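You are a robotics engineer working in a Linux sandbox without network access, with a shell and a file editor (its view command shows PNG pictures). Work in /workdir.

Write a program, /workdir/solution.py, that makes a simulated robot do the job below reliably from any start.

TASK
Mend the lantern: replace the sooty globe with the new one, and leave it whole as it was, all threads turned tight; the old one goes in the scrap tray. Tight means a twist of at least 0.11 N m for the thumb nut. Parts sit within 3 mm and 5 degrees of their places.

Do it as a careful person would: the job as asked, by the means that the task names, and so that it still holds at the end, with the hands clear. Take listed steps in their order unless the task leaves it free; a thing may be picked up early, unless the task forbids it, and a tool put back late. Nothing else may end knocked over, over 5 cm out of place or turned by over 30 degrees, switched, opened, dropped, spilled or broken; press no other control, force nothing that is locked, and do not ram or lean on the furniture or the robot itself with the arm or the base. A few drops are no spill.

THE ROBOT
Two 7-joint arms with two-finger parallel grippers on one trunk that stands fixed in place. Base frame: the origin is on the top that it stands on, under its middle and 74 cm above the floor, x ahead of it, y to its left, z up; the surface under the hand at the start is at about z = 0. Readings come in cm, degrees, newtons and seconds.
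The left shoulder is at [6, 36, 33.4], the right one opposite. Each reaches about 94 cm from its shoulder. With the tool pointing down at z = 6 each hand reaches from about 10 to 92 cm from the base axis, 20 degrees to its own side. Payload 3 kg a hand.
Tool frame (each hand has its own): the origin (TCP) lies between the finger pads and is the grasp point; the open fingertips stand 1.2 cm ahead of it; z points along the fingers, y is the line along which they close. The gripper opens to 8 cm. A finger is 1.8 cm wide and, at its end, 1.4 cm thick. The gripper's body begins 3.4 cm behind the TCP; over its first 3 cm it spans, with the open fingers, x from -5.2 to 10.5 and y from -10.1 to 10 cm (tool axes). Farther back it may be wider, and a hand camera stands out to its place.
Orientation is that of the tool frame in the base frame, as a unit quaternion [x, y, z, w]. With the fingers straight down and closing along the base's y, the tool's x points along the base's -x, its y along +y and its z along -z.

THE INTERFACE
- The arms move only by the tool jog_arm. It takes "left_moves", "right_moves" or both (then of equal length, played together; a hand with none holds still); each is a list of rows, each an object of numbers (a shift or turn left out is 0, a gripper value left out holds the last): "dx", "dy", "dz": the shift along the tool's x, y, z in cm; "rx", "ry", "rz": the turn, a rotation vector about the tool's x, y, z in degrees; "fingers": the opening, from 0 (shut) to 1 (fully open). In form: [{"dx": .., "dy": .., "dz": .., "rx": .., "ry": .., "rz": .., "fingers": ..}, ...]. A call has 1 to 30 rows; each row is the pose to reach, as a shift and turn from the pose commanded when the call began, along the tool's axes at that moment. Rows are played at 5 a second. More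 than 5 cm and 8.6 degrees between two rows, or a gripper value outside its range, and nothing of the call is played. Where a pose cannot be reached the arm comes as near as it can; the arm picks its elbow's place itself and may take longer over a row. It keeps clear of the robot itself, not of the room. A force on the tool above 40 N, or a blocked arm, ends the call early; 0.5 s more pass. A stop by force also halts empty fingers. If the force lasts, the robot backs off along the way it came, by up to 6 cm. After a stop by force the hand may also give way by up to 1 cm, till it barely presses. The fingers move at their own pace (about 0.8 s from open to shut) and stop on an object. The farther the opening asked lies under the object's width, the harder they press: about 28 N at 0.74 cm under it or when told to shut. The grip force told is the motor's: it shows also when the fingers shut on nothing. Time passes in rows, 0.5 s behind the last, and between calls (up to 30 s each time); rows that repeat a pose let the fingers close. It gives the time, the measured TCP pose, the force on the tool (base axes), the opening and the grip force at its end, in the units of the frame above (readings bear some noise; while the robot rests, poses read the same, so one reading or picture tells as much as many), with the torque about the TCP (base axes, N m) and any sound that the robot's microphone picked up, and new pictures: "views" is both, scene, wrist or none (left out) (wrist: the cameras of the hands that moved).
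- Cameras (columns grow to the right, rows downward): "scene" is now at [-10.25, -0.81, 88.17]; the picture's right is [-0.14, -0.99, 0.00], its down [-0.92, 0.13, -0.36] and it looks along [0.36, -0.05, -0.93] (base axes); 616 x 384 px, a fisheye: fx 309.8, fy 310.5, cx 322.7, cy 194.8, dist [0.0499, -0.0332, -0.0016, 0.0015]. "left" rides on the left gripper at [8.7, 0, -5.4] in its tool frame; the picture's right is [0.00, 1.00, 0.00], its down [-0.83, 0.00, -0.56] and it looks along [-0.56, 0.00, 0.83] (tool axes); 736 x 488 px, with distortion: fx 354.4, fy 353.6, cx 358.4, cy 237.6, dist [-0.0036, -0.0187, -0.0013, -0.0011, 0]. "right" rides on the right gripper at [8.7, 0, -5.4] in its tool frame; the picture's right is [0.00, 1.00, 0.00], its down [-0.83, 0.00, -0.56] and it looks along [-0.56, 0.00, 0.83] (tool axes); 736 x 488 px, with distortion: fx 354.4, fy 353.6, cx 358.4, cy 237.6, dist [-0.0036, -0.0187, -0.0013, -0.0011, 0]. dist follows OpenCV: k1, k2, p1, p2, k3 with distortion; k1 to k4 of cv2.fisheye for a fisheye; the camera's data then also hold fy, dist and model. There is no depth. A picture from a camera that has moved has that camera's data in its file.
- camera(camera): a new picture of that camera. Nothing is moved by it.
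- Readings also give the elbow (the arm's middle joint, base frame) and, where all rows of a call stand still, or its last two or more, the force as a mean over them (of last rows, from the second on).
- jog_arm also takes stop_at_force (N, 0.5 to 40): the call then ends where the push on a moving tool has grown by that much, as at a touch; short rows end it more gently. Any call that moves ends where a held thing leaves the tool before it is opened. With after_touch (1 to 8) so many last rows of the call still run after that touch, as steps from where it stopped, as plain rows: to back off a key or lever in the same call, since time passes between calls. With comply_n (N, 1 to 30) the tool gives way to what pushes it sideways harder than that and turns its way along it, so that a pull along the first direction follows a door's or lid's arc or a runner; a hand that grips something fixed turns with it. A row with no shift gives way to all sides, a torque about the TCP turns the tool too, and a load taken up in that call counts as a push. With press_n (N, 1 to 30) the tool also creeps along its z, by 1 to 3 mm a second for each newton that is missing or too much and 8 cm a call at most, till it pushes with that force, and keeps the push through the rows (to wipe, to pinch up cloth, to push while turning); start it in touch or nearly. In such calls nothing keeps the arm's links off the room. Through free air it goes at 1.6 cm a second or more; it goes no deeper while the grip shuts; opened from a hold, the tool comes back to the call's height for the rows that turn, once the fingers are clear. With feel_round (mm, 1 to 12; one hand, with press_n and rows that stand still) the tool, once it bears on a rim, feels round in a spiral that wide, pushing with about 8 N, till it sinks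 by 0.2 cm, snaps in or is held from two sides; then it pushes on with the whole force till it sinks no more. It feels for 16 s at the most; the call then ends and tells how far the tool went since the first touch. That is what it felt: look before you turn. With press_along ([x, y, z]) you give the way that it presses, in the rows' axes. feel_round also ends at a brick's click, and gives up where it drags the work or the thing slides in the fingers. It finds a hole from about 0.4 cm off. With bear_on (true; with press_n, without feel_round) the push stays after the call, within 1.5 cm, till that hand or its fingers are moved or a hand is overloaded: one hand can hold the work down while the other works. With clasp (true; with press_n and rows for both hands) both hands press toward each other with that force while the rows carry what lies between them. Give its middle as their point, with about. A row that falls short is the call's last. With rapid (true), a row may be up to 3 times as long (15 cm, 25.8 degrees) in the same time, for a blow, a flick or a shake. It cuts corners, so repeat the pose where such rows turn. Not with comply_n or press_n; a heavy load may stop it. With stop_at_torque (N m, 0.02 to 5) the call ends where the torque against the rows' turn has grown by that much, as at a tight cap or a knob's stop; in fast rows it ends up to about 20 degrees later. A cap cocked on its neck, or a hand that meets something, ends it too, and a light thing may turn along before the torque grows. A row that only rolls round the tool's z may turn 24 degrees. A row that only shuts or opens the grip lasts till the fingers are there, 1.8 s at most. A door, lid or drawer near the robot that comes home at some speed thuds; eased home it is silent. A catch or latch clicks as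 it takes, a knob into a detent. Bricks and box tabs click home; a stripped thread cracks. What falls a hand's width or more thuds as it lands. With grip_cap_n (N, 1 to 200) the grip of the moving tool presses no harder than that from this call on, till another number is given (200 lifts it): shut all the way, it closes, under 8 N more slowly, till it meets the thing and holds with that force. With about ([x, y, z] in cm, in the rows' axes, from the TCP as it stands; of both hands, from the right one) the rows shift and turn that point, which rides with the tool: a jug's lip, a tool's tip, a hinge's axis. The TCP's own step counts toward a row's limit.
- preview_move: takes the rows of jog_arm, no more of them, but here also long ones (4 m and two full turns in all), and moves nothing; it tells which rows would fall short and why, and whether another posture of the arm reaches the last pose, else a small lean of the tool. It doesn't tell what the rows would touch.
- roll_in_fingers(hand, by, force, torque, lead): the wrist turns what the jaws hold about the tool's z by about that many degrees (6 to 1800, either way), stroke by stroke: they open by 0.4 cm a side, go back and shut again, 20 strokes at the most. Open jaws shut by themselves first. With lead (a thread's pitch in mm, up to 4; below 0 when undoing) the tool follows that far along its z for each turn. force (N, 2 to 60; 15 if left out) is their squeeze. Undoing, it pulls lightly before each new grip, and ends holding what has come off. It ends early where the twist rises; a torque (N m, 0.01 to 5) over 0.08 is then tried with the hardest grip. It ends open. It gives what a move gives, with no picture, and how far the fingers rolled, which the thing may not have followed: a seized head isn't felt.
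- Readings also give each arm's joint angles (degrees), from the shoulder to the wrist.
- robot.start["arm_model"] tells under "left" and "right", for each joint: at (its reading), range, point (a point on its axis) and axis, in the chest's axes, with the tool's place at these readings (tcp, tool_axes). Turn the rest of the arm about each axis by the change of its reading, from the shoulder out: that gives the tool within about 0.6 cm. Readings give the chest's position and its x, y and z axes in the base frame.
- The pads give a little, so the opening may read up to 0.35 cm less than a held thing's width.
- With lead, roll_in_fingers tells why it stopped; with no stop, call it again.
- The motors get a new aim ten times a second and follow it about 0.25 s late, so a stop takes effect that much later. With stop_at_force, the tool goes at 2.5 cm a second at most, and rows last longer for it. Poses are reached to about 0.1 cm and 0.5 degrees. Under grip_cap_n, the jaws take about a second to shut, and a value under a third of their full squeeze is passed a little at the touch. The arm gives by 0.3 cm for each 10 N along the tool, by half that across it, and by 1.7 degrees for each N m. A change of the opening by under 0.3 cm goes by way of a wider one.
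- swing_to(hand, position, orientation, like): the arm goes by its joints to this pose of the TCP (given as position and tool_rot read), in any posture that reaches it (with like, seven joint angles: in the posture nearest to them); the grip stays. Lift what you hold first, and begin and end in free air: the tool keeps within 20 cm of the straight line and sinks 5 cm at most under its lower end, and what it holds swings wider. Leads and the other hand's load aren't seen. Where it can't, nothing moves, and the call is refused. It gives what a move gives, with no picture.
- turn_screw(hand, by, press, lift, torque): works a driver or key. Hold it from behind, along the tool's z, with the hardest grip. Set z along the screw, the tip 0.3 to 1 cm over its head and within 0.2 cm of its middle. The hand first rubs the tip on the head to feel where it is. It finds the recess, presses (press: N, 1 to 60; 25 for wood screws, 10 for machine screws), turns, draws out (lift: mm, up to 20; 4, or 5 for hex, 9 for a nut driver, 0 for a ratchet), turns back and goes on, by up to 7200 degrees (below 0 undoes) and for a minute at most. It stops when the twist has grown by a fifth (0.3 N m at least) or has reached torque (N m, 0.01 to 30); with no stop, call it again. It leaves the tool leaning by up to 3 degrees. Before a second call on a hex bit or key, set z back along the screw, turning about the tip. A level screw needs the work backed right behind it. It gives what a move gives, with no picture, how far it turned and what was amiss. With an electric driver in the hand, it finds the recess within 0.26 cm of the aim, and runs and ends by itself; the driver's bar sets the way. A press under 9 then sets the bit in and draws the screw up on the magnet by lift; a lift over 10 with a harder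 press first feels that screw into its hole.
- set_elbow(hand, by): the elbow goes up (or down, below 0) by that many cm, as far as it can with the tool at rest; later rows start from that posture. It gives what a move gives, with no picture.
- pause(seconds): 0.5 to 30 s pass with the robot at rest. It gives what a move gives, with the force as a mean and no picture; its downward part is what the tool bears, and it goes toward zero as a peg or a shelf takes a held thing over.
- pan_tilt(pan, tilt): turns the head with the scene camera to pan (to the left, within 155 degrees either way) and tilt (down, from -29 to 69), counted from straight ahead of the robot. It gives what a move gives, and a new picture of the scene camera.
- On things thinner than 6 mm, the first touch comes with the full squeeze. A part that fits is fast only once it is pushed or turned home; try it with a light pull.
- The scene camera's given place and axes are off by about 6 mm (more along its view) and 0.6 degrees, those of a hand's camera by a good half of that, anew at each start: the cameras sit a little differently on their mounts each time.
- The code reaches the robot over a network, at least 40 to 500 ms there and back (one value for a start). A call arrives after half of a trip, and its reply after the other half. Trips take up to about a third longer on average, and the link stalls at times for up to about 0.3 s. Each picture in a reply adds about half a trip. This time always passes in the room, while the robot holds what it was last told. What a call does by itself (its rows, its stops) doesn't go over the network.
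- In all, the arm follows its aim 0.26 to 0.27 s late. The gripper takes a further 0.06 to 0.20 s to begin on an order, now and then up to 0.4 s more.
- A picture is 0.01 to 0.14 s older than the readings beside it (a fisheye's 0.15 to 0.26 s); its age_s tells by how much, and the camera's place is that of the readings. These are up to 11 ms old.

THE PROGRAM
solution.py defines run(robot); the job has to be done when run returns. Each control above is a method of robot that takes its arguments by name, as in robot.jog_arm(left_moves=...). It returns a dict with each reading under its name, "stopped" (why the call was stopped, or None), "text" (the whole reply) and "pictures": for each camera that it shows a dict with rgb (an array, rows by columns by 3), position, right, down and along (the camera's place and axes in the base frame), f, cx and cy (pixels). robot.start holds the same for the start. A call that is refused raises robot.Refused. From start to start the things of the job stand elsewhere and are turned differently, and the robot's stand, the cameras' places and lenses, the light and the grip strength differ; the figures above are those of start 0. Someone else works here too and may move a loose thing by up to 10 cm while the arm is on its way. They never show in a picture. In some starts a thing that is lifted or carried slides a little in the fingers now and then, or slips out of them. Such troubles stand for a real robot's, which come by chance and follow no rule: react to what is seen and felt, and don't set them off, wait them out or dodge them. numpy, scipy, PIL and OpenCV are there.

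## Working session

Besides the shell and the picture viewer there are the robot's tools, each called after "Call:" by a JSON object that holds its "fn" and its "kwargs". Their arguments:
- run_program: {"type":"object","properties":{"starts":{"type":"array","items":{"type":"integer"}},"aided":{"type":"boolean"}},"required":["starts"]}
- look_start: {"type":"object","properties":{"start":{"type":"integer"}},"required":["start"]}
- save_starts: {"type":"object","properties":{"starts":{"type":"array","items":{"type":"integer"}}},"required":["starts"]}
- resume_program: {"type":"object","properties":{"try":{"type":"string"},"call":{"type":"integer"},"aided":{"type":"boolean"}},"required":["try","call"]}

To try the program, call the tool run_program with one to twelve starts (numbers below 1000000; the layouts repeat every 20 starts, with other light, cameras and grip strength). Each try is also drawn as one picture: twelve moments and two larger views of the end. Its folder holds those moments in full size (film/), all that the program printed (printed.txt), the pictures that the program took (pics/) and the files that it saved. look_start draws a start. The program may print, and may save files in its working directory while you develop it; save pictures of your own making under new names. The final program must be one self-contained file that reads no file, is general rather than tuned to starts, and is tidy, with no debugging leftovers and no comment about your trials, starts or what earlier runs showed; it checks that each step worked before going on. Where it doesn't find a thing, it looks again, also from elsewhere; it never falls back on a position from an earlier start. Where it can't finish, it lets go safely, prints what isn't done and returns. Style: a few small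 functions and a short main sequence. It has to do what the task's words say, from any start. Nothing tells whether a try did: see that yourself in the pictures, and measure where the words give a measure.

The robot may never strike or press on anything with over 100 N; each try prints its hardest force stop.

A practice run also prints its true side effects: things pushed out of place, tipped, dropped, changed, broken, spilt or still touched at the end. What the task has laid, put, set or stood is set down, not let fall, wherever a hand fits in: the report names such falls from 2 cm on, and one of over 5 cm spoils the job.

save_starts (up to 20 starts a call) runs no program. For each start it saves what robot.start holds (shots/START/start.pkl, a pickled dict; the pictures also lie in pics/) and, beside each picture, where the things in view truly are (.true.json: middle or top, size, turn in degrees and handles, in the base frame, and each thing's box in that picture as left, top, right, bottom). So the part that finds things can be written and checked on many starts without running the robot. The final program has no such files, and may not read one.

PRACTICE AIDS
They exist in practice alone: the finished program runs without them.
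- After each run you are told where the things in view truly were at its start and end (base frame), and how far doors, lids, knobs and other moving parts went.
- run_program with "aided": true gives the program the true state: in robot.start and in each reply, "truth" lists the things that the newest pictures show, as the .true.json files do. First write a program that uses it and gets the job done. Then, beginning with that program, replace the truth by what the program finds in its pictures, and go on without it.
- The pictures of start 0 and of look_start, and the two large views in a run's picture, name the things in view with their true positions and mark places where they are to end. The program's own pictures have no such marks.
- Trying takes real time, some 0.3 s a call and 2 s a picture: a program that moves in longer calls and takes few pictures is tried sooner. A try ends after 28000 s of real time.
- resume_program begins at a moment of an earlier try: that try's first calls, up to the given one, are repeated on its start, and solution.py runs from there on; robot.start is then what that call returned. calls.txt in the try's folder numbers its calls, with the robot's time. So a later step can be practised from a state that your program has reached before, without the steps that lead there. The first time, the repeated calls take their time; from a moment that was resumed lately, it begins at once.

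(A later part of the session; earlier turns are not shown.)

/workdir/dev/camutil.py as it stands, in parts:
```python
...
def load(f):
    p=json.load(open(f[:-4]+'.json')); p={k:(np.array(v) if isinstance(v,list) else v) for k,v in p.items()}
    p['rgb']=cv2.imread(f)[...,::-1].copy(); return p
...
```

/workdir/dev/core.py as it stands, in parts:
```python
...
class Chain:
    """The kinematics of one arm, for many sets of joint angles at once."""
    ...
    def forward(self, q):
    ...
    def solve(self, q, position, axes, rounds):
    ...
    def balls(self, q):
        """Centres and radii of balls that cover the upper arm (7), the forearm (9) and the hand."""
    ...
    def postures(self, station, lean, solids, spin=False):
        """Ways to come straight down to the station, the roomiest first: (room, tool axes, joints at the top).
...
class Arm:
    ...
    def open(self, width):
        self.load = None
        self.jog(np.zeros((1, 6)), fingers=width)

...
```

```bash
cd /workdir; cut -c1-200 runs/011_start0/printed.txt | head -230
```

```text
  1    3.4 l swing<park               p[15.72 91.47 45.75] F[-0.2 -0.7 -0.1] Mz0.0 w8.0 q7 0 
  2    7.0 r swing<park               p[ 15.71 -91.45  45.74] F[-0.7  0.4  0.4] Mz0.05 w8.01 q7 -0 
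      sight v0 call 4 leaflet True score 0.69 [ 58. -12.   0.] 
      sight v0 call 4 lantern True score 0.48 [28.   5.4  0. ] true [25.    5.    0.05]
      sight v0 call 4 tray True score 1.00 [ 28. -12.   0.] true [ 26.4 -11.7   0. ]
      sight v1 call 6 leaflet True score 0.68 [ 58. -12.   0.] 
      sight v1 call 6 lantern True score 0.48 [28.   5.4  0. ] true [25.    5.    0.05]
      sight v1 call 6 tray True score 1.00 [ 28. -12.   0.] true [ 26.4 -11.7   0. ]
      sight v1 call 6 new globe True score 0.84 [11.8 16.2  0. ] true [10.4 15.8  0. ]
  7   20.4 l swing<go_over            p[27.92  5.38 35.99] F[-0.6  0.2 -0.3] Mz0.01 w8.0 q7 -40 
  9   21.6 l approach<calibrate       p[27.97  5.39 36.  ] F[ 0.6 -0.1 -0.1] Mz0.0 w8.0 q7 -40 
      sight v2 call 10 lantern True score 0.56 [24.4  4.8  0. ] true [25.    5.    0.05]
 11   23.1 l swing<go_over            p[24.39  4.81 36.03] F[-0.5  0.2  0. ] Mz-0.03 w8.0 q7 -40 
 13   24.3 l approach<calibrate       p[24.43  4.82 36.02] F[-0.2 -0.1  0.2] Mz-0.01 w8.0 q7 -40 
      sight v3 call 14 lantern True score 0.56 [25.   4.8  0. ] true [25.    5.    0.05]
 15   25.6 l calibrate<look_over      p[24.99  4.82 36.  ] F[-0.3  0.   0.5] Mz-0.02 w8.0 q7 -40 
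        fit calibrate v[4] hood [24.6   5.27 16.1   0.    0.  ] seen 0.33 err [-0.4   0.27  0.  ] tilt 0 yaw -98.0
        fit look_over v[4] lantern [24.71  5.41  0.    0.    0.  ] seen 0.25 err [-0.29  0.41 -0.05] tilt 0 yaw -98.0
        fit look_over v[4] hood [24.61  5.34 16.1   0.    0.  ] seen 0.56 err [-0.39  0.34  0.  ] tilt 0 yaw -98.0
        fit look_over v[4] nut [24.57  5.24 19.12  0.    0.  ] seen 0.62 err [-0.43  0.24 -0.23] tilt 0 yaw -98.0
        mount [ 0.   -0.28  0.44  0.03 -0.05 -0.03]
 17   27.8 l calibrate<look_over      p[24.59  5.3  29.97] F[0.  0.4 0.3] Mz0.03 w8.0 q7 -63 
        fit look_over v[4, 5] lantern [25.12  5.03  0.    0.    0.  ] seen 0.24 err [ 0.12  0.03 -0.05] tilt 0 yaw -98.0
        fit look_over v[4, 5] hood [25.04  5.05 16.1   0.    0.  ] seen 0.55 err [0.04 0.05 0.  ] tilt 0 yaw -98.0
        fit look_over v[4, 5] nut [25.    5.02 19.27  0.    0.  ] seen 0.51 err [ 0.    0.02 -0.08] tilt 0 yaw -98.0
        mount [ 0.46 -0.15  0.58 -0.06 -0.01 -0.07]
 19   30.0 l calibrate<look_over      p[24.73  5.26 27.09] F[ 0.  -0.2 -0.3] Mz0.03 w8.0 q7 -86 
        fit look_over v[4, 5, 6] lantern [25.13  5.02  0.    0.    0.  ] seen 0.25 err [ 0.13  0.02 -0.05] tilt 0 yaw -98.0
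        fit look_over v[4, 5, 6] hood [25.07  5.07 16.1   0.    0.  ] seen 0.60 err [0.07 0.07 0.  ] tilt 0 yaw -98.0
        fit look_over v[4, 5, 6] nut [25.04  5.08 19.31  0.    0.  ] seen 0.60 err [ 0.04  0.08 -0.04] tilt 0 yaw -98.0
        mount [ 0.5  -0.24  0.55 -0.22 -0.1   0.04]
 21   33.0 l calibrate<look_over      p[24.66  5.27 24.52] F[-0.5 -0.6  0.7] Mz0.02 w8.0 q7 -41 
        fit look_over v[4, 5, 6, 7] lantern [25.04  5.02  0.    0.    0.  ] seen 0.26 err [ 0.04  0.02 -0.05] tilt 0 yaw -98.0
        fit look_over v[4, 5, 6, 7] hood [25.03  5.03 16.1   0.    0.  ] seen 0.57 err [0.03 0.03 0.  ] tilt 0 yaw -98.0
        fit look_over v[4, 5, 6, 7] nut [25.03  5.03 19.32  0.    0.  ] seen 0.66 err [ 0.03  0.03 -0.03] tilt 0 yaw -98.0
        mount [ 0.61 -0.2   0.58 -0.21 -0.4  -0.  ]
 23   35.8 l rise<park                p[24.72  5.24 35.96] F[ 0.1  0.3 -0.3] Mz0.0 w8.0 q7 -40 
 24   40.7 l swing<park               p[15.71 91.43 45.73] F[0.4 0.9 0.4] Mz0.0 w8.0 q7 0 
 25   44.9 r swing<go_over            p[25.03  5.01 36.07] F[-0.9  0.6  0.3] Mz-0.03 w8.01 q7 -41 
 27   46.1 r approach<calibrate       p[25.03  5.01 35.98] F[ 0.2 -0.2 -0.6] Mz0.0 w8.01 q7 -41 
      sight v8 call 28 lantern True score 0.58 [25.04  5.02  0.  ] true [25.    5.    0.05]
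 29   47.4 r calibrate<look_over      p[25.03  5.01 35.98] F[-0.7  0.1  0. ] Mz0.03 w8.01 q7 -41 
        fit calibrate v[9] hood [25.07  4.71 16.1   0.    0.  ] seen 0.82 err [ 0.07 -0.29  0.  ] tilt 0 yaw -98.0
        fit look_over v[9] lantern [25.09  4.77  0.    0.    0.  ] seen 0.19 err [ 0.09 -0.23 -0.05] tilt 0 yaw -98.0
        fit look_over v[9] hood [25.07  4.7  16.1   0.    0.  ] seen 0.81 err [ 0.07 -0.3   0.  ] tilt 0 yaw -98.0
        fit look_over v[9] nut [25.04  4.81 19.09  0.    0.  ] seen 0.66 err [ 0.04 -0.19 -0.26] tilt 0 yaw -98.0
        mount [ 0.    0.05 -0.21 -0.02  0.    0.  ]
 31   49.6 r calibrate<look_over      p[25.13  4.7  30.1 ] F[-0.4 -1.2  0.2] Mz-0.01 w8.01 q7 -65 
        fit look_over v[9, 10] lantern [25.04  4.89  0.    0.    0.  ] seen 0.24 err [ 0.04 -0.11 -0.05] tilt 0 yaw -98.0
        fit look_over v[9, 10] hood [25.    4.89 16.1   0.    0.  ] seen 0.75 err [-0.   -0.11  0.  ] tilt 0 yaw -98.0
        fit look_over v[9, 10] nut [24.97  4.91 19.24  0.    0.  ] seen 0.52 err [-0.03 -0.09 -0.11] tilt 0 yaw -98.0
        mount [ 0.04  0.08 -0.09 -0.28 -0.03 -0.03]
 33   51.8 r calibrate<look_over      p[25.15  4.71 27.04] F[ 0.7 -0.3 -0.1] Mz0.01 w8.01 q7 -90 
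        fit look_over v[9, 10, 11] lantern [25.01  4.93  0.    0.    0.  ] seen 0.25 err [ 0.01 -0.07 -0.05] tilt 0 yaw -98.0
        fit look_over v[9, 10, 11] hood [25.    4.92 16.1   0.    0.  ] seen 0.72 err [ 0.   -0.08  0.  ] tilt 0 yaw -98.0
        fit look_over v[9, 10, 11] nut [25.    4.92 19.3   0.    0.  ] seen 0.62 err [-0.   -0.08 -0.05] tilt 0 yaw -98.0
        mount [-0.02  0.08 -0.08 -0.35  0.06  0.05]
 35   55.0 r calibrate<look_over      p[25.01  4.71 24.57] F[-1.1 -0.5  0.5] Mz0.0 w8.01 q7 -41 
        fit look_over v[9, 10, 11, 12] lantern [24.99  4.95  0.    0.    0.  ] seen 0.25 err [-0.01 -0.05 -0.05] tilt 0 yaw -98.0
        fit look_over v[9, 10, 11, 12] hood [25.01  4.95 16.1   0.    0.  ] seen 0.69 err [ 0.01 -0.05  0.  ] tilt 0 yaw -98.0
        fit look_over v[9, 10, 11, 12] nut [25.01  4.95 19.3   0.    0.  ] seen 0.69 err [ 0.01 -0.05 -0.05] tilt 0 yaw -98.0
        mount [-0.08  0.05 -0.07 -0.46  0.12  0.14]
 37   56.6 r open<free_hands          p[25.03  4.71 24.58] F[-0.8  0.5 -0.4] Mz-0.02 w8.01 q7 -41 
 38   58.2 r rise<free_hands          p[24.92  4.88 35.98] F[-0.1 -0.7  1. ] Mz0.02 w8.01 q7 -40 
   choose right 0 [('nut', np.float64(6.0))]
 39   59.5 r open<reach_for           p[24.91  4.88 35.95] F[ 0.9  0.5 -0.1] Mz-0.01 w8.01 q7 -40 
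 40   60.6 r swing<go_over            p[25.01  4.99 35.96] F[-0.1 -1.1  0.3] Mz0.01 w8.01 q7 -40 
 42   61.7 r approach<reach_for       p[25.    4.98 35.96] F[ 0.4  0.5 -0.4] Mz0.02 w8.01 q7 -40 
        fit sight v[13] lantern [25.  5.  0.  0.  0.] seen 0.23 err [-0.   -0.   -0.05] tilt 0 yaw -98.0
      sight v13 call 43 lantern True score 0.48 [25.  5.  0.] true [25.    5.    0.05]
        fit sight v[13] nut [25.    5.04 19.14  0.    0.  ] seen 0.67 err [ 0.    0.04 -0.21] tilt 0 yaw -98.0
      sight v13 call 43 nut True score 0.91 [25.    5.04 19.14] true [25.    5.   19.35]
 44   63.8 r approach<reach_for       p[25.    5.   25.18] F[-0.3  1.2  0.6] Mz-0.01 w8.01 q7 -40 
        fit sight v[14] lantern [25.    4.97  0.    0.    0.  ] seen 0.27 err [ 0.   -0.03 -0.05] tilt 0 yaw -98.0
      sight v14 call 45 lantern True score 0.53 [25.    4.97  0.  ] true [25.    5.    0.05]
        fit sight v[14] nut [25.04  4.94 19.28  0.    0.  ] seen 0.88 err [ 0.04 -0.06 -0.07] tilt 0 yaw -98.0
      sight v14 call 45 nut True score 0.94 [25.04  4.94 19.28] true [25.    5.   19.35]
 46   65.4 r open<reach_for           p[24.99  5.   25.18] F[ 0.5  0.1 -0.4] Mz0.0 w4.62 q7 -40 
 47   66.4 r reach_for<take_off       p[25.06  4.89 23.6 ] F[0.  0.4 0.3] Mz-0.01 w4.62 q7 -40 
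 48   68.9 r reach_for<take_off       p[25.08  4.94 20.67] F[0.1 0.6 0.5] Mz-0.01 w4.62 q7 -40 
 49   70.2 r open<regrip_nut          p[25.08  4.94 20.67] F[ 0.5  0.2 -0.4] Mz-0.01 w4.22 q7 -40 
 50   72.5 r roll<regrip_nut          p[25.08  4.91 20.71] F[-0.4  0.1  0. ] Mz0.02 w4.22 q7 98 
        fit regrip_nut v[15] nut [25.01  4.94 19.28  0.    0.  ] seen 0.77 err [ 0.01 -0.06 -0.07] tilt 0 yaw -98.0
 52   73.8 r regrip_nut<unscrew       p[25.07  4.91 20.71] F[ 0.   0.9 -0.1] Mz0.05 w4.22 q7 98 
 53   75.2 r close_on<regrip_nut      p[24.99  4.94 20.7 ] F[-0.1  1.3 -0.7] Mz0.03 w2.52 q7 98 
 54   79.5 r roll<unscrew             p[25.    4.94 20.54] F[-4.1 -2.8 15.6] Mz0.0 w2.53 q7 58 
 55   83.7 r roll<unscrew             p[25.14  5.02 20.55] F[ 1.2 -1.1  7.2] Mz0.0 w2.47 q7 -188 
 56   85.2 r open<regrip_nut          p[25.14  5.01 20.55] F[-0.3 -0.8 -0.6] Mz0.03 w4.17 q7 -189 
 57   88.8 r roll<regrip_nut          p[24.98  4.91 20.13] F[0.  0.  0.6] Mz-0.01 w4.17 q7 98 
        fit regrip_nut v[16] nut [25.09  4.97 19.35  0.    0.  ] seen 0.94 err [-0.01 -0.03  0.  ] tilt 0 yaw 179.0
 59   90.1 r regrip_nut<unscrew       p[25.07  5.   20.64] F[0.3 0.7 0.6] Mz0.0 w4.17 q7 97 
 60   91.4 r close_on<regrip_nut      p[25.13  5.   20.64] F[ 1.5  0.3 -0.5] Mz0.0 w2.53 q7 97 
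 61   96.2 r roll<unscrew             p[25.15  5.01 20.68] F[-1.9 -3.7  9.5] Mz0.03 w2.54 q7 -188 
 62   97.6 r open<regrip_nut          p[25.14  5.   20.67] F[-0.5  0.6 -0.5] Mz-0.03 w4.21 q7 -188 
 63  101.2 r roll<regrip_nut          p[25.08  4.99 20.24] F[-0.4 -0.5  0. ] Mz0.0 w4.21 q7 97 
        fit regrip_nut v[17] nut [25.08  4.98 19.42  0.    0.  ] seen 0.92 err [-0.02 -0.02 -0.03] tilt 0 yaw 106.0
 65  102.6 r regrip_nut<unscrew       p[25.07  5.06 20.76] F[-0.4 -0.7  0.8] Mz-0.01 w4.21 q7 97 
 66  103.8 r close_on<regrip_nut      p[25.08  5.07 20.76] F[0.6 1.3 0.3] Mz0.0 w2.5 q7 97 
 67  108.5 r roll<unscrew             p[25.14  5.18 20.73] F[0.3 2.8 9.3] Mz0.04 w2.48 q7 -188 
 68  110.0 r open<regrip_nut          p[25.15  5.18 20.72] F[ 1.1 -0.3 -1. ] Mz0.04 w4.15 q7 -188 
 69  113.6 r roll<regrip_nut          p[24.99  5.05 20.25] F[-0.6  0.2  1.1] Mz0.0 w4.15 q7 98 
        fit regrip_nut v[18] nut [25.09  5.06 19.51  0.    0.  ] seen 0.98 err [-0.01 -0.04 -0.04] tilt 0 yaw 27.0
 71  115.0 r regrip_nut<unscrew       p[24.97  5.15 20.86] F[ 0.4  0.3 -0.2] Mz0.03 w4.15 q7 97 
 72  116.4 r close_on<regrip_nut      p[24.98  5.17 20.85] F[0.8 1.7 1.1] Mz0.01 w2.53 q7 97 
 73  121.1 r roll<unscrew             p[25.14  5.32 20.9 ] F[ 1.6  3.7 10.4] Mz-0.02 w2.53 q7 -187 
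 74  122.6 r open<regrip_nut          p[25.15  5.34 20.89] F[ 0.1  0.1 -0.1] Mz0.01 w4.23 q7 -187 
 75  126.2 r roll<regrip_nut          p[24.93  5.1  20.37] F[0.4 0.3 0.2] Mz0.02 w4.23 q7 97 
        fit regrip_nut v[19] nut [25.08  5.2  19.6   0.    0.  ] seen 0.98 err [-0.02 -0.   -0.05] tilt 0 yaw -47.0
 77  127.6 r regrip_nut<unscrew       p[24.92  5.21 20.91] F[ 0.  -0.3  0.4] Mz-0.01 w4.23 q7 97 
 78  128.8 r close_on<regrip_nut      p[24.95  5.25 20.89] F[1.  1.5 0. ] Mz0.03 w2.47 q7 97 
 79  133.6 r roll<unscrew             p[25.1   5.42 20.93] F[2.5 2.8 9.4] Mz0.04 w2.47 q7 -187 
 80  135.0 r open<regrip_nut          p[25.11  5.43 20.92] F[ 0.  -0.1 -0.2] Mz-0.01 w4.19 q7 -187 
 81  138.6 r roll<regrip_nut          p[24.9   5.25 20.44] F[-0.1  0.2 -0.2] Mz-0.03 w4.19 q7 97 
        fit regrip_nut v[20] nut [25.03  5.37 19.67  0.    0.  ] seen 0.97 err [-0.07 -0.03  0.02] tilt 0 yaw -123.0
 83  139.9 r regrip_nut<unscrew       p[24.91  5.45 20.95] F[ 0.4 -0.3  0.3] Mz-0.03 w4.19 q7 97 
 84  141.1 r close_on<regrip_nut      p[24.93  5.47 20.94] F[0.5 1.5 0.3] Mz-0.04 w2.54 q7 97 
 85  145.9 r roll<unscrew             p[24.98  5.64 21.02] F[ 0.7  4.5 10.5] Mz0.0 w2.54 q7 -187 
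 86  147.5 r open<regrip_nut          p[24.99  5.66 21.01] F[0.1 0.2 0.7] Mz0.01 w4.24 q7 -187 
 87  151.2 r roll<regrip_nut          p[24.84  5.42 20.5 ] F[ 0.3 -0.2 -0.4] Mz0.01 w4.24 q7 98 
        fit regrip_nut v[21] nut [24.97  5.64 19.74  0.    0.  ] seen 0.91 err [-0.03 -0.06 -0.01] tilt 0 yaw 163.0
 89  152.5 r regrip_nut<unscrew       p[24.72  5.69 21.09] F[-0.3  0.1  0. ] Mz0.02 w4.24 q7 98 
 90  153.8 r close_on<regrip_nut      p[24.75  5.72 21.08] F[ 0.9  0.9 -0.1] Mz0.01 w2.48 q7 98 
 91  158.5 r roll<unscrew             p[24.86  5.88 21.13] F[ 2.5  1.3 10.1] Mz0.0 w2.48 q7 -187 
 92  160.0 r open<regrip_nut          p[24.88  5.89 21.12] F[-0.4 -0.7  0.7] Mz0.02 w4.19 q7 -187 
 93  163.6 r roll<regrip_nut          p[24.8   5.68 20.59] F[ 0.2 -0.2  0.4] Mz0.0 w4.19 q7 97 
        fit regrip_nut v[22] nut [24.91  5.81 19.83  0.    0.  ] seen 0.95 err [ 0.01 -0.09 -0.02] tilt 0 yaw 87.0
 95  165.0 r regrip_nut<unscrew       p[24.71  5.9  21.04] F[-0.8  0.   0.8] Mz-0.01 w4.19 q7 97 
 96  167.0 r close_on<regrip_nut      p[24.71  5.9  21.02] F[-0.2  0.1  0. ] Mz0.0 w2.52 q7 98 
 97  171.8 r roll<unscrew             p[24.9   6.06 21.02] F[4.4 1.6 9. ] Mz-0.01 w2.52 q7 -188 
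 98  174.3 r open<regrip_nut          p[24.94  6.06 20.91] F[ 0.  -0.4 -0.5] Mz-0.03 w4.21 q7 -187 
 99  177.9 r roll<regrip_nut          p[24.73  5.87 20.36] F[0.1 0.4 0.1] Mz0.03 w4.21 q7 98 
        fit regrip_nut v[23] nut [24.95  5.92 19.88  0.    0.  ] seen 0.88 err [-0.05  0.02  0.03] tilt 0 yaw 11.0
101  179.3 r regrip_nut<unscrew       p[24.71  5.93 21.07] F[-0.3  0.6 -1.4] Mz-0.01 w4.21 q7 97 
102  180.7 r close_on<regrip_nut      p[24.75  5.99 21.05] F[0.9 1.6 0.5] Mz0.04 w2.5 q7 97 
103  185.5 r roll<unscrew             p[24.89  6.14 21.04] F[3.1 1.2 9.2] Mz0.04 w2.5 q7 -187 
104  187.3 r open<regrip_nut          p[24.92  6.14 21.04] F[ 0.   0.8 -0.5] Mz0.01 w4.2 q7 -187 
105  190.7 r roll<regrip_nut          p[24.74  6.01 20.6 ] F[-0.3 -0.2  0.3] Mz0.01 w4.2 q7 98 
        fit regrip_nut v[24] nut [24.97  6.   19.88  0.    0.  ] seen 0.88 err [-0.03 -0.    0.03] tilt 0 yaw -65.0
107  192.0 r regrip_nut<unscrew       p[24.71  6.12 21.24] F[0.3 0.  0.2] Mz0.01 w4.2 q7 97 
108  193.3 r close_on<regrip_nut      p[24.72  6.12 21.23] F[-0.4  0.5  0.2] Mz0.0 w2.54 q7 97 
109  194.9 r lift<take_off            p[24.81  6.07 22.54] F[0.3 0.2 0.3] Mz0.0 w2.54 q7 96 
110  199.8 r rise<go_over             p[24.83  6.13 35.79] F[ 0.6 -0.1 -0.5] Mz-0.04 w2.54 q7 92 
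111  205.3 r swing<go_over            p[23.   25.99 35.98] F[ 0.4  0.9 -0.9] Mz-0.01 w2.54 q7 -89 
   preview right hand would fall short: row 1, 2, 3, 4, 5, 6, 7, 8, 9, 10 (row 1: the arm would meet the other arm; short by 1.4 cm and 0.0 degrees; another posture of the arm reaches the last pose)
113  206.5 r swing<go_over            p[23.05 25.98 35.95] F[-0.2 -0.4 -0.5] Mz0.04 w2.54 q7 -100 
   preview right hand would fall short: row 1, 2, 3, 4, 5, 6, 7, 8, 9, 10 (row 1: the arm would meet the other arm; short by 0.6 cm and 0.0 degrees; another posture of the arm reaches the last pose)
115  207.8 r swing<go_over            p[23.03 25.98 35.99] F[-0.2 -0.9 -0.4] Mz0.03 w2.54 q7 -109 
   preview right hand would fall short: row 1, 2, 3, 4, 5, 6, 7, 8, 9, 10 (row 1: the arm would meet the other arm; short by 1.6 cm and 0.0 degrees; another posture of the arm reaches the last pose)
   refused swing_to it found no way there; nothing moved
   refused swing_to it found no way there; nothing moved
119  209.8 r swing<go_over            p[23.   25.98 35.97] F[ 0.5  0.9 -1.2] Mz0.0 w2.54 q7 -95 
   preview right hand would fall short: row 1, 2, 3, 4, 5, 6, 7, 8, 9, 10 (row 1: the arm would meet the other arm; short by 1.4 cm and 0.0 degrees; another posture of the arm reaches the last pose)
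121  211.0 r swing<go_over            p[23.03 25.97 35.95] F[ 0.   0.3 -0.9] Mz0.0 w2.54 q7 -104 
   preview right hand would fall short: row 1, 2, 3, 4, 5, 6, 7, 8, 9, 10 (row 1: the arm would meet the other arm; short by 0.6 cm and 0.0 degrees; another posture of the arm reaches the last pose)
123  212.2 r swing<go_over            p[23.02 25.96 36.  ] F[ 0.2  0.4 -0.2] Mz0.01 w2.54 q7 -116 
   preview right hand would fall short: row 1, 2, 3, 4, 5, 6, 7, 8, 9, 10 (row 1: the arm would meet the other arm; short by 1.6 cm and 0.0 degrees; another posture of the arm reaches the last pose)
   refused swing_to it found no way there; nothing moved
   refused swing_to it found no way there; nothing moved
127  214.4 r swing<go_over            p[22.96 26.   36.06] F[-0.1 -0.6 -1.1] Mz0.0 w2.54 q7 -80 
   preview right hand would fall short: row 1, 2, 3, 4, 5, 6, 7, 8, 9, 10 (row 1: the arm would meet the other arm; short by 1.6 cm and 0.0 degrees; another posture of the arm reaches the last pose)
129  216.3 r swing<go_over            p[23.01 25.99 36.02] F[-0.6  0.   0.1] Mz-0.01 w2.54 q7 -86 
   preview right hand would fall short: row 1, 2, 3, 4, 5, 6, 7, 8, 9, 10 (row 1: the arm would meet the other arm; short by 1.6 cm and 0.0 degrees; another posture of the arm reaches the last pose)
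Setback: the right arm finds no way down to the table.
131  221.8 r swing<go_over            p[23.01 25.99 36.05] F[-1.   0.5  0.8] Mz-0.01 w2.54 q7 -89 
   preview right hand would fall short: row 1, 2, 3, 4, 5, 6, 7, 8, 9, 10 (row 1: the arm would meet the other arm; short by 1.4 cm and 0.0 degrees; another posture of the arm reaches the last pose)
133  223.0 r swing<go_over            p[23.04 26.   35.99] F[ 0.7 -0.5 -0.7] Mz0.03 w2.54 q7 -99 
   preview right hand would fall short: row 1, 2, 3, 4, 5, 6, 7, 8, 9, 10 (row 1: the arm would meet the other arm; short by 0.6 cm and 0.0 degrees; another posture of the arm reaches the last pose)
135  224.2 r swing<go_over            p[23.01 26.01 36.02] F[-0.6 -0.7  0.3] Mz0.02 w2.54 q7 -109 
   preview right hand would fall short: row 1, 2, 3, 4, 5, 6, 7, 8, 9, 10 (row 1: the arm would meet the other arm; short by 1.6 cm and 0.0 degrees; another posture of the arm reaches the last pose)
   refused swing_to it found no way there; nothing moved
   refused swing_to it found no way there; nothing moved
139  226.2 r swing<go_over            p[22.99 25.99 35.96] F[ 0.7 -0.8 -0.5] Mz-0.05 w2.54 q7 -95 
   preview right hand would fall short: row 1, 2, 3, 4, 5, 6, 7, 8, 9, 10 (row 1: the arm would meet the other arm; short by 1.4 cm and 0.0 degrees; another posture of the arm reaches the last pose)
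141  227.4 r swing<go_over            p[23.01 25.97 36.05] F[1.  0.3 0.1] Mz-0.04 w2.54 q7 -104 
   preview right hand would fall short: row 1, 2, 3, 4, 5, 6, 7, 8, 9, 10 (row 1: the arm would meet the other arm; short by 0.6 cm and 0.0 degrees; another posture of the arm reaches the last pose)
143  228.6 r swing<go_over            p[22.98 25.97 36.02] F[-1.1 -1.1 -0.4] Mz0.0 w2.54 q7 -116 
   preview right hand would fall short: row 1, 2, 3, 4, 5, 6, 7, 8, 9, 10 (row 1: the arm would meet the other arm; short by 1.6 cm and 0.0 degrees; another posture of the arm reaches the last pose)
   refused swing_to it found no way there; nothing moved
   refused swing_to it found no way there; nothing moved
147  230.8 r swing<go_over            p[23.01 25.96 35.99] F[0.  0.1 0.2] Mz0.02 w2.54 q7 -80 
   preview right hand would fall short: row 1, 2, 3, 4, 5, 6, 7, 8, 9, 10 (row 1: the arm would meet the other arm; short by 1.6 cm and 0.0 degrees; another posture of the arm reaches the last pose)
149  232.7 r swing<go_over            p[22.96 25.95 35.96] F[ 0.4  0.1 -0.4] Mz-0.01 w2.54 q7 -86 
   preview right hand would fall short: row 1, 2, 3, 4, 5, 6, 7, 8, 9, 10 (row 1: the arm would meet the other arm; short by 1.6 cm and 0.0 degrees; another posture of the arm reaches the last pose)
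While putting down: the right arm finds no way down to the table.
        fit sight v[25] lantern [25.05  6.03  0.    0.    0.  ] seen 0.12 err [ 0.05  0.03 -0.05] tilt 0 yaw -82.0
      sight v25 call 151 lantern True score 0.21 [25.05  6.03  0.  ] true [25.    6.    0.05]
      sight v25 call 151 tray False score 0.11 [ 28. -12.   0.] true [ 26.4 -11.7   0. ]
      sight v25 call 151 nut False score 0.10 None true [22.7  26.1  34.65]
152  246.2 r swing<park               p[ 15.79 -91.44  45.78] F[ 0.3 -0.4  0.8] Mz0.01 w2.49 q7 0 
      sight v26 call 154 leaflet True score 0.69 [ 58. -12.   0.] 
      sight v26 call 154 lantern True score 0.53 [27.45  6.63  0.  ] true [25.    6.    0.05]
      sight v26 call 154 tray True score 1.00 [ 28. -12.   0.] true [ 26.4 -11.7   0. ]
      sight v26 call 154 nut False score 0.09 None true [ 15.8  -91.7   44.35]
      sight v27 call 156 leaflet True score 0.69 [ 58. -12.   0.] 
      sight v27 call 156 lantern True score 0.50 [27.45  7.23  0.  ] true [25.    6.    0.05]
      sight v27 call 156 tray True score 1.00 [ 27. -11.   0.] true [ 26.4 -11.7   0. ]
      sight v27 call 156 nut False score 0.13 None true [ 15.8  -91.7   44.35]
      sight v28 call 158 leaflet True score 0.69 [ 58. -12.   0.] 
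      sight v28 call 158 lantern True score 0.50 [27.45  6.03  0.  ] true [25.    6.    0.05]
      sight v28 call 158 tray True score 1.00 [ 27. -12.   0.] true [ 26.4 -11.7   0. ]
      sight v28 call 158 nut False score 0.12 None true [ 15.8  -91.7   44.35]
159  271.5 l swing<lookouts           p[41.97 14.02 35.98] F[-0.3 -0.8  0.9] Mz-0.01 w8.0 q7 0 
        fit sight v[29] lantern [24.85  6.05  0.    0.    0.  ] seen 0.23 err [-0.15  0.05 -0.05] tilt 0 yaw -82.0
      sight v29 call 160 lantern True score 0.37 [24.85  6.05  0.  ] true [25.    6.    0.05]
      sight v29 call 160 tray True score 1.00 [ 26. -11.   0.] true [ 26.4 -11.7   0. ]
      sight v29 call 160 nut False score 0.12 None true [ 15.8  -91.7   44.45]
161  279.4 l swing<lookouts           p[26.    0.01 35.95] F[ 0.3  0.8 -0.5] Mz0.02 w8.0 q7 -0 
        fit sight v[30] lantern [24.87  6.01  0.    0.    0.  ] seen 0.40 err [-0.13  0.01 -0.05] tilt 0 yaw -82.0
      sight v30 call 162 lantern True score 0.28 [24.87  6.01  0.  ] true [25.    6.    0.05]
      sight v30 call 162 tray True score 1.00 [ 26. -12.   0.] true [ 26.4 -11.7   0. ]
      sight v30 call 162 nut False score 0.21 None true [ 15.8  -91.7   44.35]
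163  288.1 l swing<lookouts           p[45.94 33.93 35.99] F[-0.2  0.7  0.3] Mz-0.03 w8.0 q7 0 
        fit sight v[31] lantern [24.97  6.3   0.    0.    0.  ] seen 0.26 err [-0.03  0.3  -0.05] tilt 0 yaw -82.0
      sight v31 call 164 lantern True score 0.39 [24.97  6.3   0.  ] true [25.    6.    0.05]
      sight v31 call 164 tray False score 0.39 [ 26. -12.   0.] true [ 26.4 -11.7   0. ]
      sight v31 call 164 nut False score 0.14 None true [ 15.8  -91.7   44.35]
165  296.2 l swing<lookouts           p[ 25.95 -16.12  36.01] F[-0.7  0.9 -1. ] Mz-0.02 w8.0 q7 1 
        fit sight v[32] lantern [24.9   5.99  0.    0.    0.  ] seen 0.21 err [-0.1  -0.01 -0.05] tilt 0 yaw -82.0
      sight v32 call 166 lantern True score 0.32 [24.9   5.99  0.  ] true [25.    6.    0.05]
      sight v32 call 166 tray True score 1.00 [ 26. -12.   0.] true [ 26.4 -11.7   0. ]
      sight v32 call 166 nut False score 0.10 None true [ 15.8  -91.7   44.35]
167  307.6 l swing<park               p[15.77 91.41 45.7 ] F[-0.9 -0.6 -0.6] Mz-0.04 w8.0 q7 0 
168  311.5 r swing<lookouts           p[ 41.97 -13.99  36.  ] F[-0.3 -0.3 -0.6] Mz-0.02 w2.49 q7 0 
        fit sight v[33] lantern [24.96  5.72  0.    0.    0.  ] seen 0.22 err [-0.04 -0.28 -0.05] tilt 0 yaw -82.0
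      sight v33 call 169 lantern True score 0.37 [24.96  5.72  0.  ] true [25.    6.    0.05]
      sight v33 call 169 tray True score 1.00 [ 26. -12.   0.] true [ 26.4 -11.7   0. ]
      sight v33 call 169 nut False score 0.21 None true [ 41.8  -14.1   34.55]
170  319.7 r swing<lookouts           p[26.03 -0.02 36.  ] F[ 0.4 -0.5  0.6] Mz-0.05 w2.49 q7 0 
        fit sight v[34] lantern [32.18 10.9   0.    0.    0.  ] seen 0.05 err [ 7.18  4.9  -0.05] tilt 0 yaw -82.0
      sight v34 call 171 lantern False score 0.33 [24.96  5.72  0.  ] true [25.    6.    0.05]
```

```bash
cd /workdir; python3 - <<'EOF'
import pickle,json,numpy as np
L=pickle.load(open('runs/011_start0/log.pkl','rb'))
for v in L['views'][13:26]:
    t=v['truth'].get('gas lantern'); print(v['id'], t and (t['centre'], t['yaw']))
for s in range(20):
    T={o['name']:o for o in json.load(open(f'shots/{s}/pics/000_scene.true.json'))['things']}
    print(s,[(n,T[n].get('centre',T[n].get('top'))[:2]) for n in ('gas lantern','new globe','scrap tray','leaflet') if n in T])
EOF
```

```text
13 ([25.0, 5.0, 10.4], -98.0)
14 ([25.0, 5.0, 10.4], -98.0)
15 ([25.0, 5.0, 10.4], -98.0)
16 ([25.1, 5.0, 10.4], -96.0)
17 ([25.1, 5.0, 10.4], -96.0)
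18 ([25.1, 5.1, 10.4], -95.0)
19 ([25.1, 5.2, 10.4], -93.0)
20 ([25.1, 5.4, 10.4], -92.0)
21 ([25.0, 5.7, 10.4], -88.0)
22 ([24.9, 5.9, 10.4], -85.0)
23 ([25.0, 5.9, 10.4], -84.0)
24 ([25.0, 6.0, 10.4], -82.0)
25 ([25.0, 6.0, 10.4], -82.0)
0 [('gas lantern', [25.0, 5.0]), ('new globe', [10.4, 15.8]), ('scrap tray', [26.4, -11.7]), ('leaflet', [56.8, -12.7])]
1 [('gas lantern', [30.2, 20.5]), ('new globe', [32.6, 35.6]), ('scrap tray', [20.5, 4.0]), ('leaflet', [56.7, 4.7])]
2 [('gas lantern', [35.7, 2.6]), ('new globe', [19.8, 10.5]), ('scrap tray', [19.6, -4.9]), ('leaflet', [53.8, -28.9])]
3 [('gas lantern', [16.1, 16.3]), ('new globe', [18.1, 28.7]), ('scrap tray', [19.4, -6.8]), ('leaflet', [44.5, 3.9])]
4 [('gas lantern', [26.6, 16.5]), ('new globe', [41.5, 27.6]), ('scrap tray', [21.1, -0.1]), ('leaflet', [59.4, -11.7])]
5 [('gas lantern', [21.7, 21.9]), ('new globe', [29.0, 34.9]), ('scrap tray', [13.3, 0.1]), ('leaflet', [59.8, -5.2])]
6 [('gas lantern', [22.0, 19.6]), ('new globe', [51.2, 17.6]), ('scrap tray', [32.5, -9.7]), ('leaflet', [54.9, -16.6])]
7 [('gas lantern', [24.2, 9.6]), ('new globe', [37.2, 14.1]), ('scrap tray', [33.2, -16.5]), ('leaflet', [63.8, -20.8])]
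8 [('gas lantern', [39.2, 0.6]), ('new globe', [29.5, 19.4]), ('scrap tray', [21.3, -10.5]), ('leaflet', [62.1, -21.5])]
9 [('gas lantern', [22.1, -6.2]), ('new globe', [26.9, 11.9]), ('scrap tray', [28.5, -26.9]), ('leaflet', [59.4, -21.4])]
10 [('gas lantern', [21.6, -3.5]), ('new globe', [22.0, 13.1]), ('scrap tray', [25.9, -24.7]), ('leaflet', [50.8, -21.3])]
11 [('gas lantern', [30.7, 10.1]), ('new globe', [27.8, 27.4]), ('scrap tray', [21.1, -13.1])]
12 [('gas lantern', [20.8, 20.0]), ('new globe', [8.9, 6.7]), ('scrap tray', [19.6, -8.9])]
13 [('gas lantern', [34.7, 2.7]), ('new globe', [25.2, 19.2]), ('scrap tray', [23.1, -15.6]), ('leaflet', [59.8, -21.6])]
14 [('gas lantern', [37.4, 0.6]), ('new globe', [25.9, 23.5]), ('scrap tray', [20.2, -23.0]), ('leaflet', [60.3, -25.3])]
15 [('gas lantern', [47.0, 21.0]), ('new globe', [32.7, 39.4]), ('scrap tray', [24.7, 15.1]), ('leaflet', [58.9, -20.5])]
16 [('gas lantern', [29.1, 5.8]), ('new globe', [41.8, 27.0]), ('scrap tray', [20.0, -16.2]), ('leaflet', [52.9, -8.1])]
17 [('gas lantern', [37.6, -4.8]), ('new globe', [13.5, 19.3]), ('scrap tray', [21.3, -20.0]), ('leaflet', [62.2, -14.8])]
18 [('gas lantern', [34.2, 2.2]), ('new globe', [26.7, 27.0]), ('scrap tray', [25.9, -24.1]), ('leaflet', [52.4, -29.4])]
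19 [('gas lantern', [17.7, 5.9]), ('new globe', [25.3, 20.9]), ('scrap tray', [33.4, -13.2]), ('leaflet', [61.9, -3.1])]
```

```bash
cd /workdir; cat > /tmp/t1.py <<'EOF'
import sys; sys.path.insert(0,'dev')
from core import *
import pickle
np.set_printoptions(suppress=True, precision=2, linewidth=200)
st=pickle.load(open('shots/0/start.pkl','rb'))
L,R=[Chain(st['arm_model'][n],np.array(st['chest position'])) for n in ('left','right')]
print(L.low,L.high)
for P in ([-80,0,0,100,0,80,0],[-130,15,50,100,0,80,0],[-130,10,50,90,0,80,0],[-130,10,50,95,-8,80,0]):
    P=np.array(P,float)
    print(P, L.forward(P[None])[0], R.forward(P[None])[0], L.forward(P[None])[1][0,:,2])
    oc,orr=L.balls(P[None]); oc=oc[0,:7]; orr=orr[:7]
    print(np.abs(oc*[1,-1,1]-R.balls(P[None])[0][0,:7]).max())
    for room,axes,q in R.postures(np.array([23,26,1.45]),0,[])[:6]:
        out=[]
        for z in (36,34,33,30,25,20,10):
            q,ok=R.solve(np.atleast_2d(q),np.array([23,26,z]),axes[None],10)
            c,r=R.balls(q); d=np.linalg.norm(c[0,7:,None]-oc,axis=2)-r[7:,None]-orr
            out.append(d.min())
        print('  ',q[0].round(),np.array(out))
EOF
python3 /tmp/t1.py; grep -n "preview\|swing_to" runs/011_start0/calls.txt | head -20 | cut -c1-300
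```

```text
[-164.  -99. -164.    6. -164.  -33. -209.] [164.  99. 164. 174. 164. 179. 119.]
[-80.   0.   0. 100.   0.  80.   0.] [[15.78 91.43 45.77]] [[ 15.78 -91.45  45.76]] [ 0.  0. -1.]
13.787211668473324
   [ 75.  34.  -0. 106.   0.  40. -50.] [5.07 3.8  3.24 2.   1.57 2.6  2.6 ]
   [ 75.  34.  -0. 106.   0.  40. -40.] [5.3  4.06 3.51 2.3  1.89 2.6  2.6 ]
   [ 75.  34.  -0. 106.   0.  40. -60.] [4.95 3.67 3.11 1.84 1.41 2.6  2.6 ]
   [ 75.  34.  -0. 106.   0.  40. -70.] [4.96 3.68 3.11 1.85 1.42 2.6  2.6 ]
   [ 75.  34.  -0. 106.   0.  40. -80.] [5.09 3.82 3.27 2.03 1.6  2.6  2.6 ]
   [ 75.  34.  -0. 106.   0.  40. -90.] [5.34 4.1  3.56 2.35 1.94 2.6  2.6 ]
[-130.   15.   50.  100.    0.   80.    0.] [[14.51 92.94 35.98]] [[ 14.52 -92.96  35.98]] [ 0.17 -0.2  -0.97]
11.617957767093845
   [ 75.  34.  -0. 106.   0.  40. -50.] [9.1  8.15 7.75 6.89 6.6  7.4  6.82]
   [ 75.  34.  -0. 106.   0.  40. -40.] [9.22 8.28 7.88 7.03 6.74 7.54 6.82]
   [ 75.  34.  -0. 106.   0.  40. -60.] [9.11 8.16 7.76 6.9  6.62 7.42 6.82]
   [ 75.  34.  -0. 106.   0.  40. -70.] [9.26 8.31 7.92 7.06 6.78 7.57 6.82]
   [ 75.  34.  -0. 106.   0.  40. -80.] [9.52 8.59 8.2  7.37 7.09 7.8  6.82]
   [ 75.  34.  -0. 106.   0.  40. -90.] [9.07 8.22 7.87 7.18 6.63 6.72 6.82]
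[-130.   10.   50.   90.    0.   80.    0.] [[14.26 96.36 47.51]] [[ 14.26 -96.37  47.5 ]] [ 0.14  0.04 -0.99]
11.729573018371358
   [ 75.  34.  -0. 106.   0.  40. -50.] [9.1  8.15 7.75 6.89 6.6  7.4  6.82]
   [ 75.  34.  -0. 106.   0.  40. -40.] [9.22 8.28 7.88 7.03 6.74 7.54 6.82]
   [ 75.  34.  -0. 106.   0.  40. -60.] [9.11 8.16 7.76 6.9  6.62 7.42 6.82]
   [ 75.  34.  -0. 106.   0.  40. -70.] [9.26 8.31 7.92 7.06 6.78 7.57 6.82]
   [ 75.  34.  -0. 106.   0.  40. -80.] [9.32 8.59 8.2  7.37 7.09 7.8  6.82]
   [ 75.  34.  -0. 106.   0.  40. -90.] [9.07 8.22 7.87 7.18 6.63 6.72 6.82]
[-130.   10.   50.   95.   -8.   80.    0.] [[11.96 95.16 43.15]] [[ 11.96 -95.17  43.15]] [-0.01 -0.02 -1.  ]
11.729573018371358
   [ 75.  34.  -0. 106.   0.  40. -50.] [9.1  8.15 7.75 6.89 6.6  7.4  6.82]
   [ 75.  34.  -0. 106.   0.  40. -40.] [9.22 8.28 7.88 7.03 6.74 7.54 6.82]
   [ 75.  34.  -0. 106.   0.  40. -60.] [9.11 8.16 7.76 6.9  6.62 7.42 6.82]
   [ 75.  34.  -0. 106.   0.  40. -70.] [9.26 8.31 7.92 7.06 6.78 7.57 6.82]
   [ 75.  34.  -0. 106.   0.  40. -80.] [9.32 8.59 8.2  7.37 7.09 7.8  6.82]
   [ 75.  34.  -0. 106.   0.  40. -90.] [9.07 8.22 7.87 7.18 6.63 6.72 6.82]
1:1 3.4 s swing_to
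2:2 7.0 s swing_to
7:7 20.4 s swing_to
8:8 20.5 s preview_move
11:11 23.1 s swing_to
12:12 23.2 s preview_move
24:24 40.7 s swing_to
25:25 44.9 s swing_to
26:26 45.0 s preview_move
40:40 60.6 s swing_to
41:41 60.7 s preview_move
111:111 205.3 s swing_to
112:112 205.4 s preview_move
113:113 206.5 s swing_to
114:114 206.7 s preview_move
115:115 207.8 s swing_to
116:116 207.9 s preview_move
117:117 209.8 s swing_to
118:118 209.9 s preview_move
119:119 211.0 s swing_to
```

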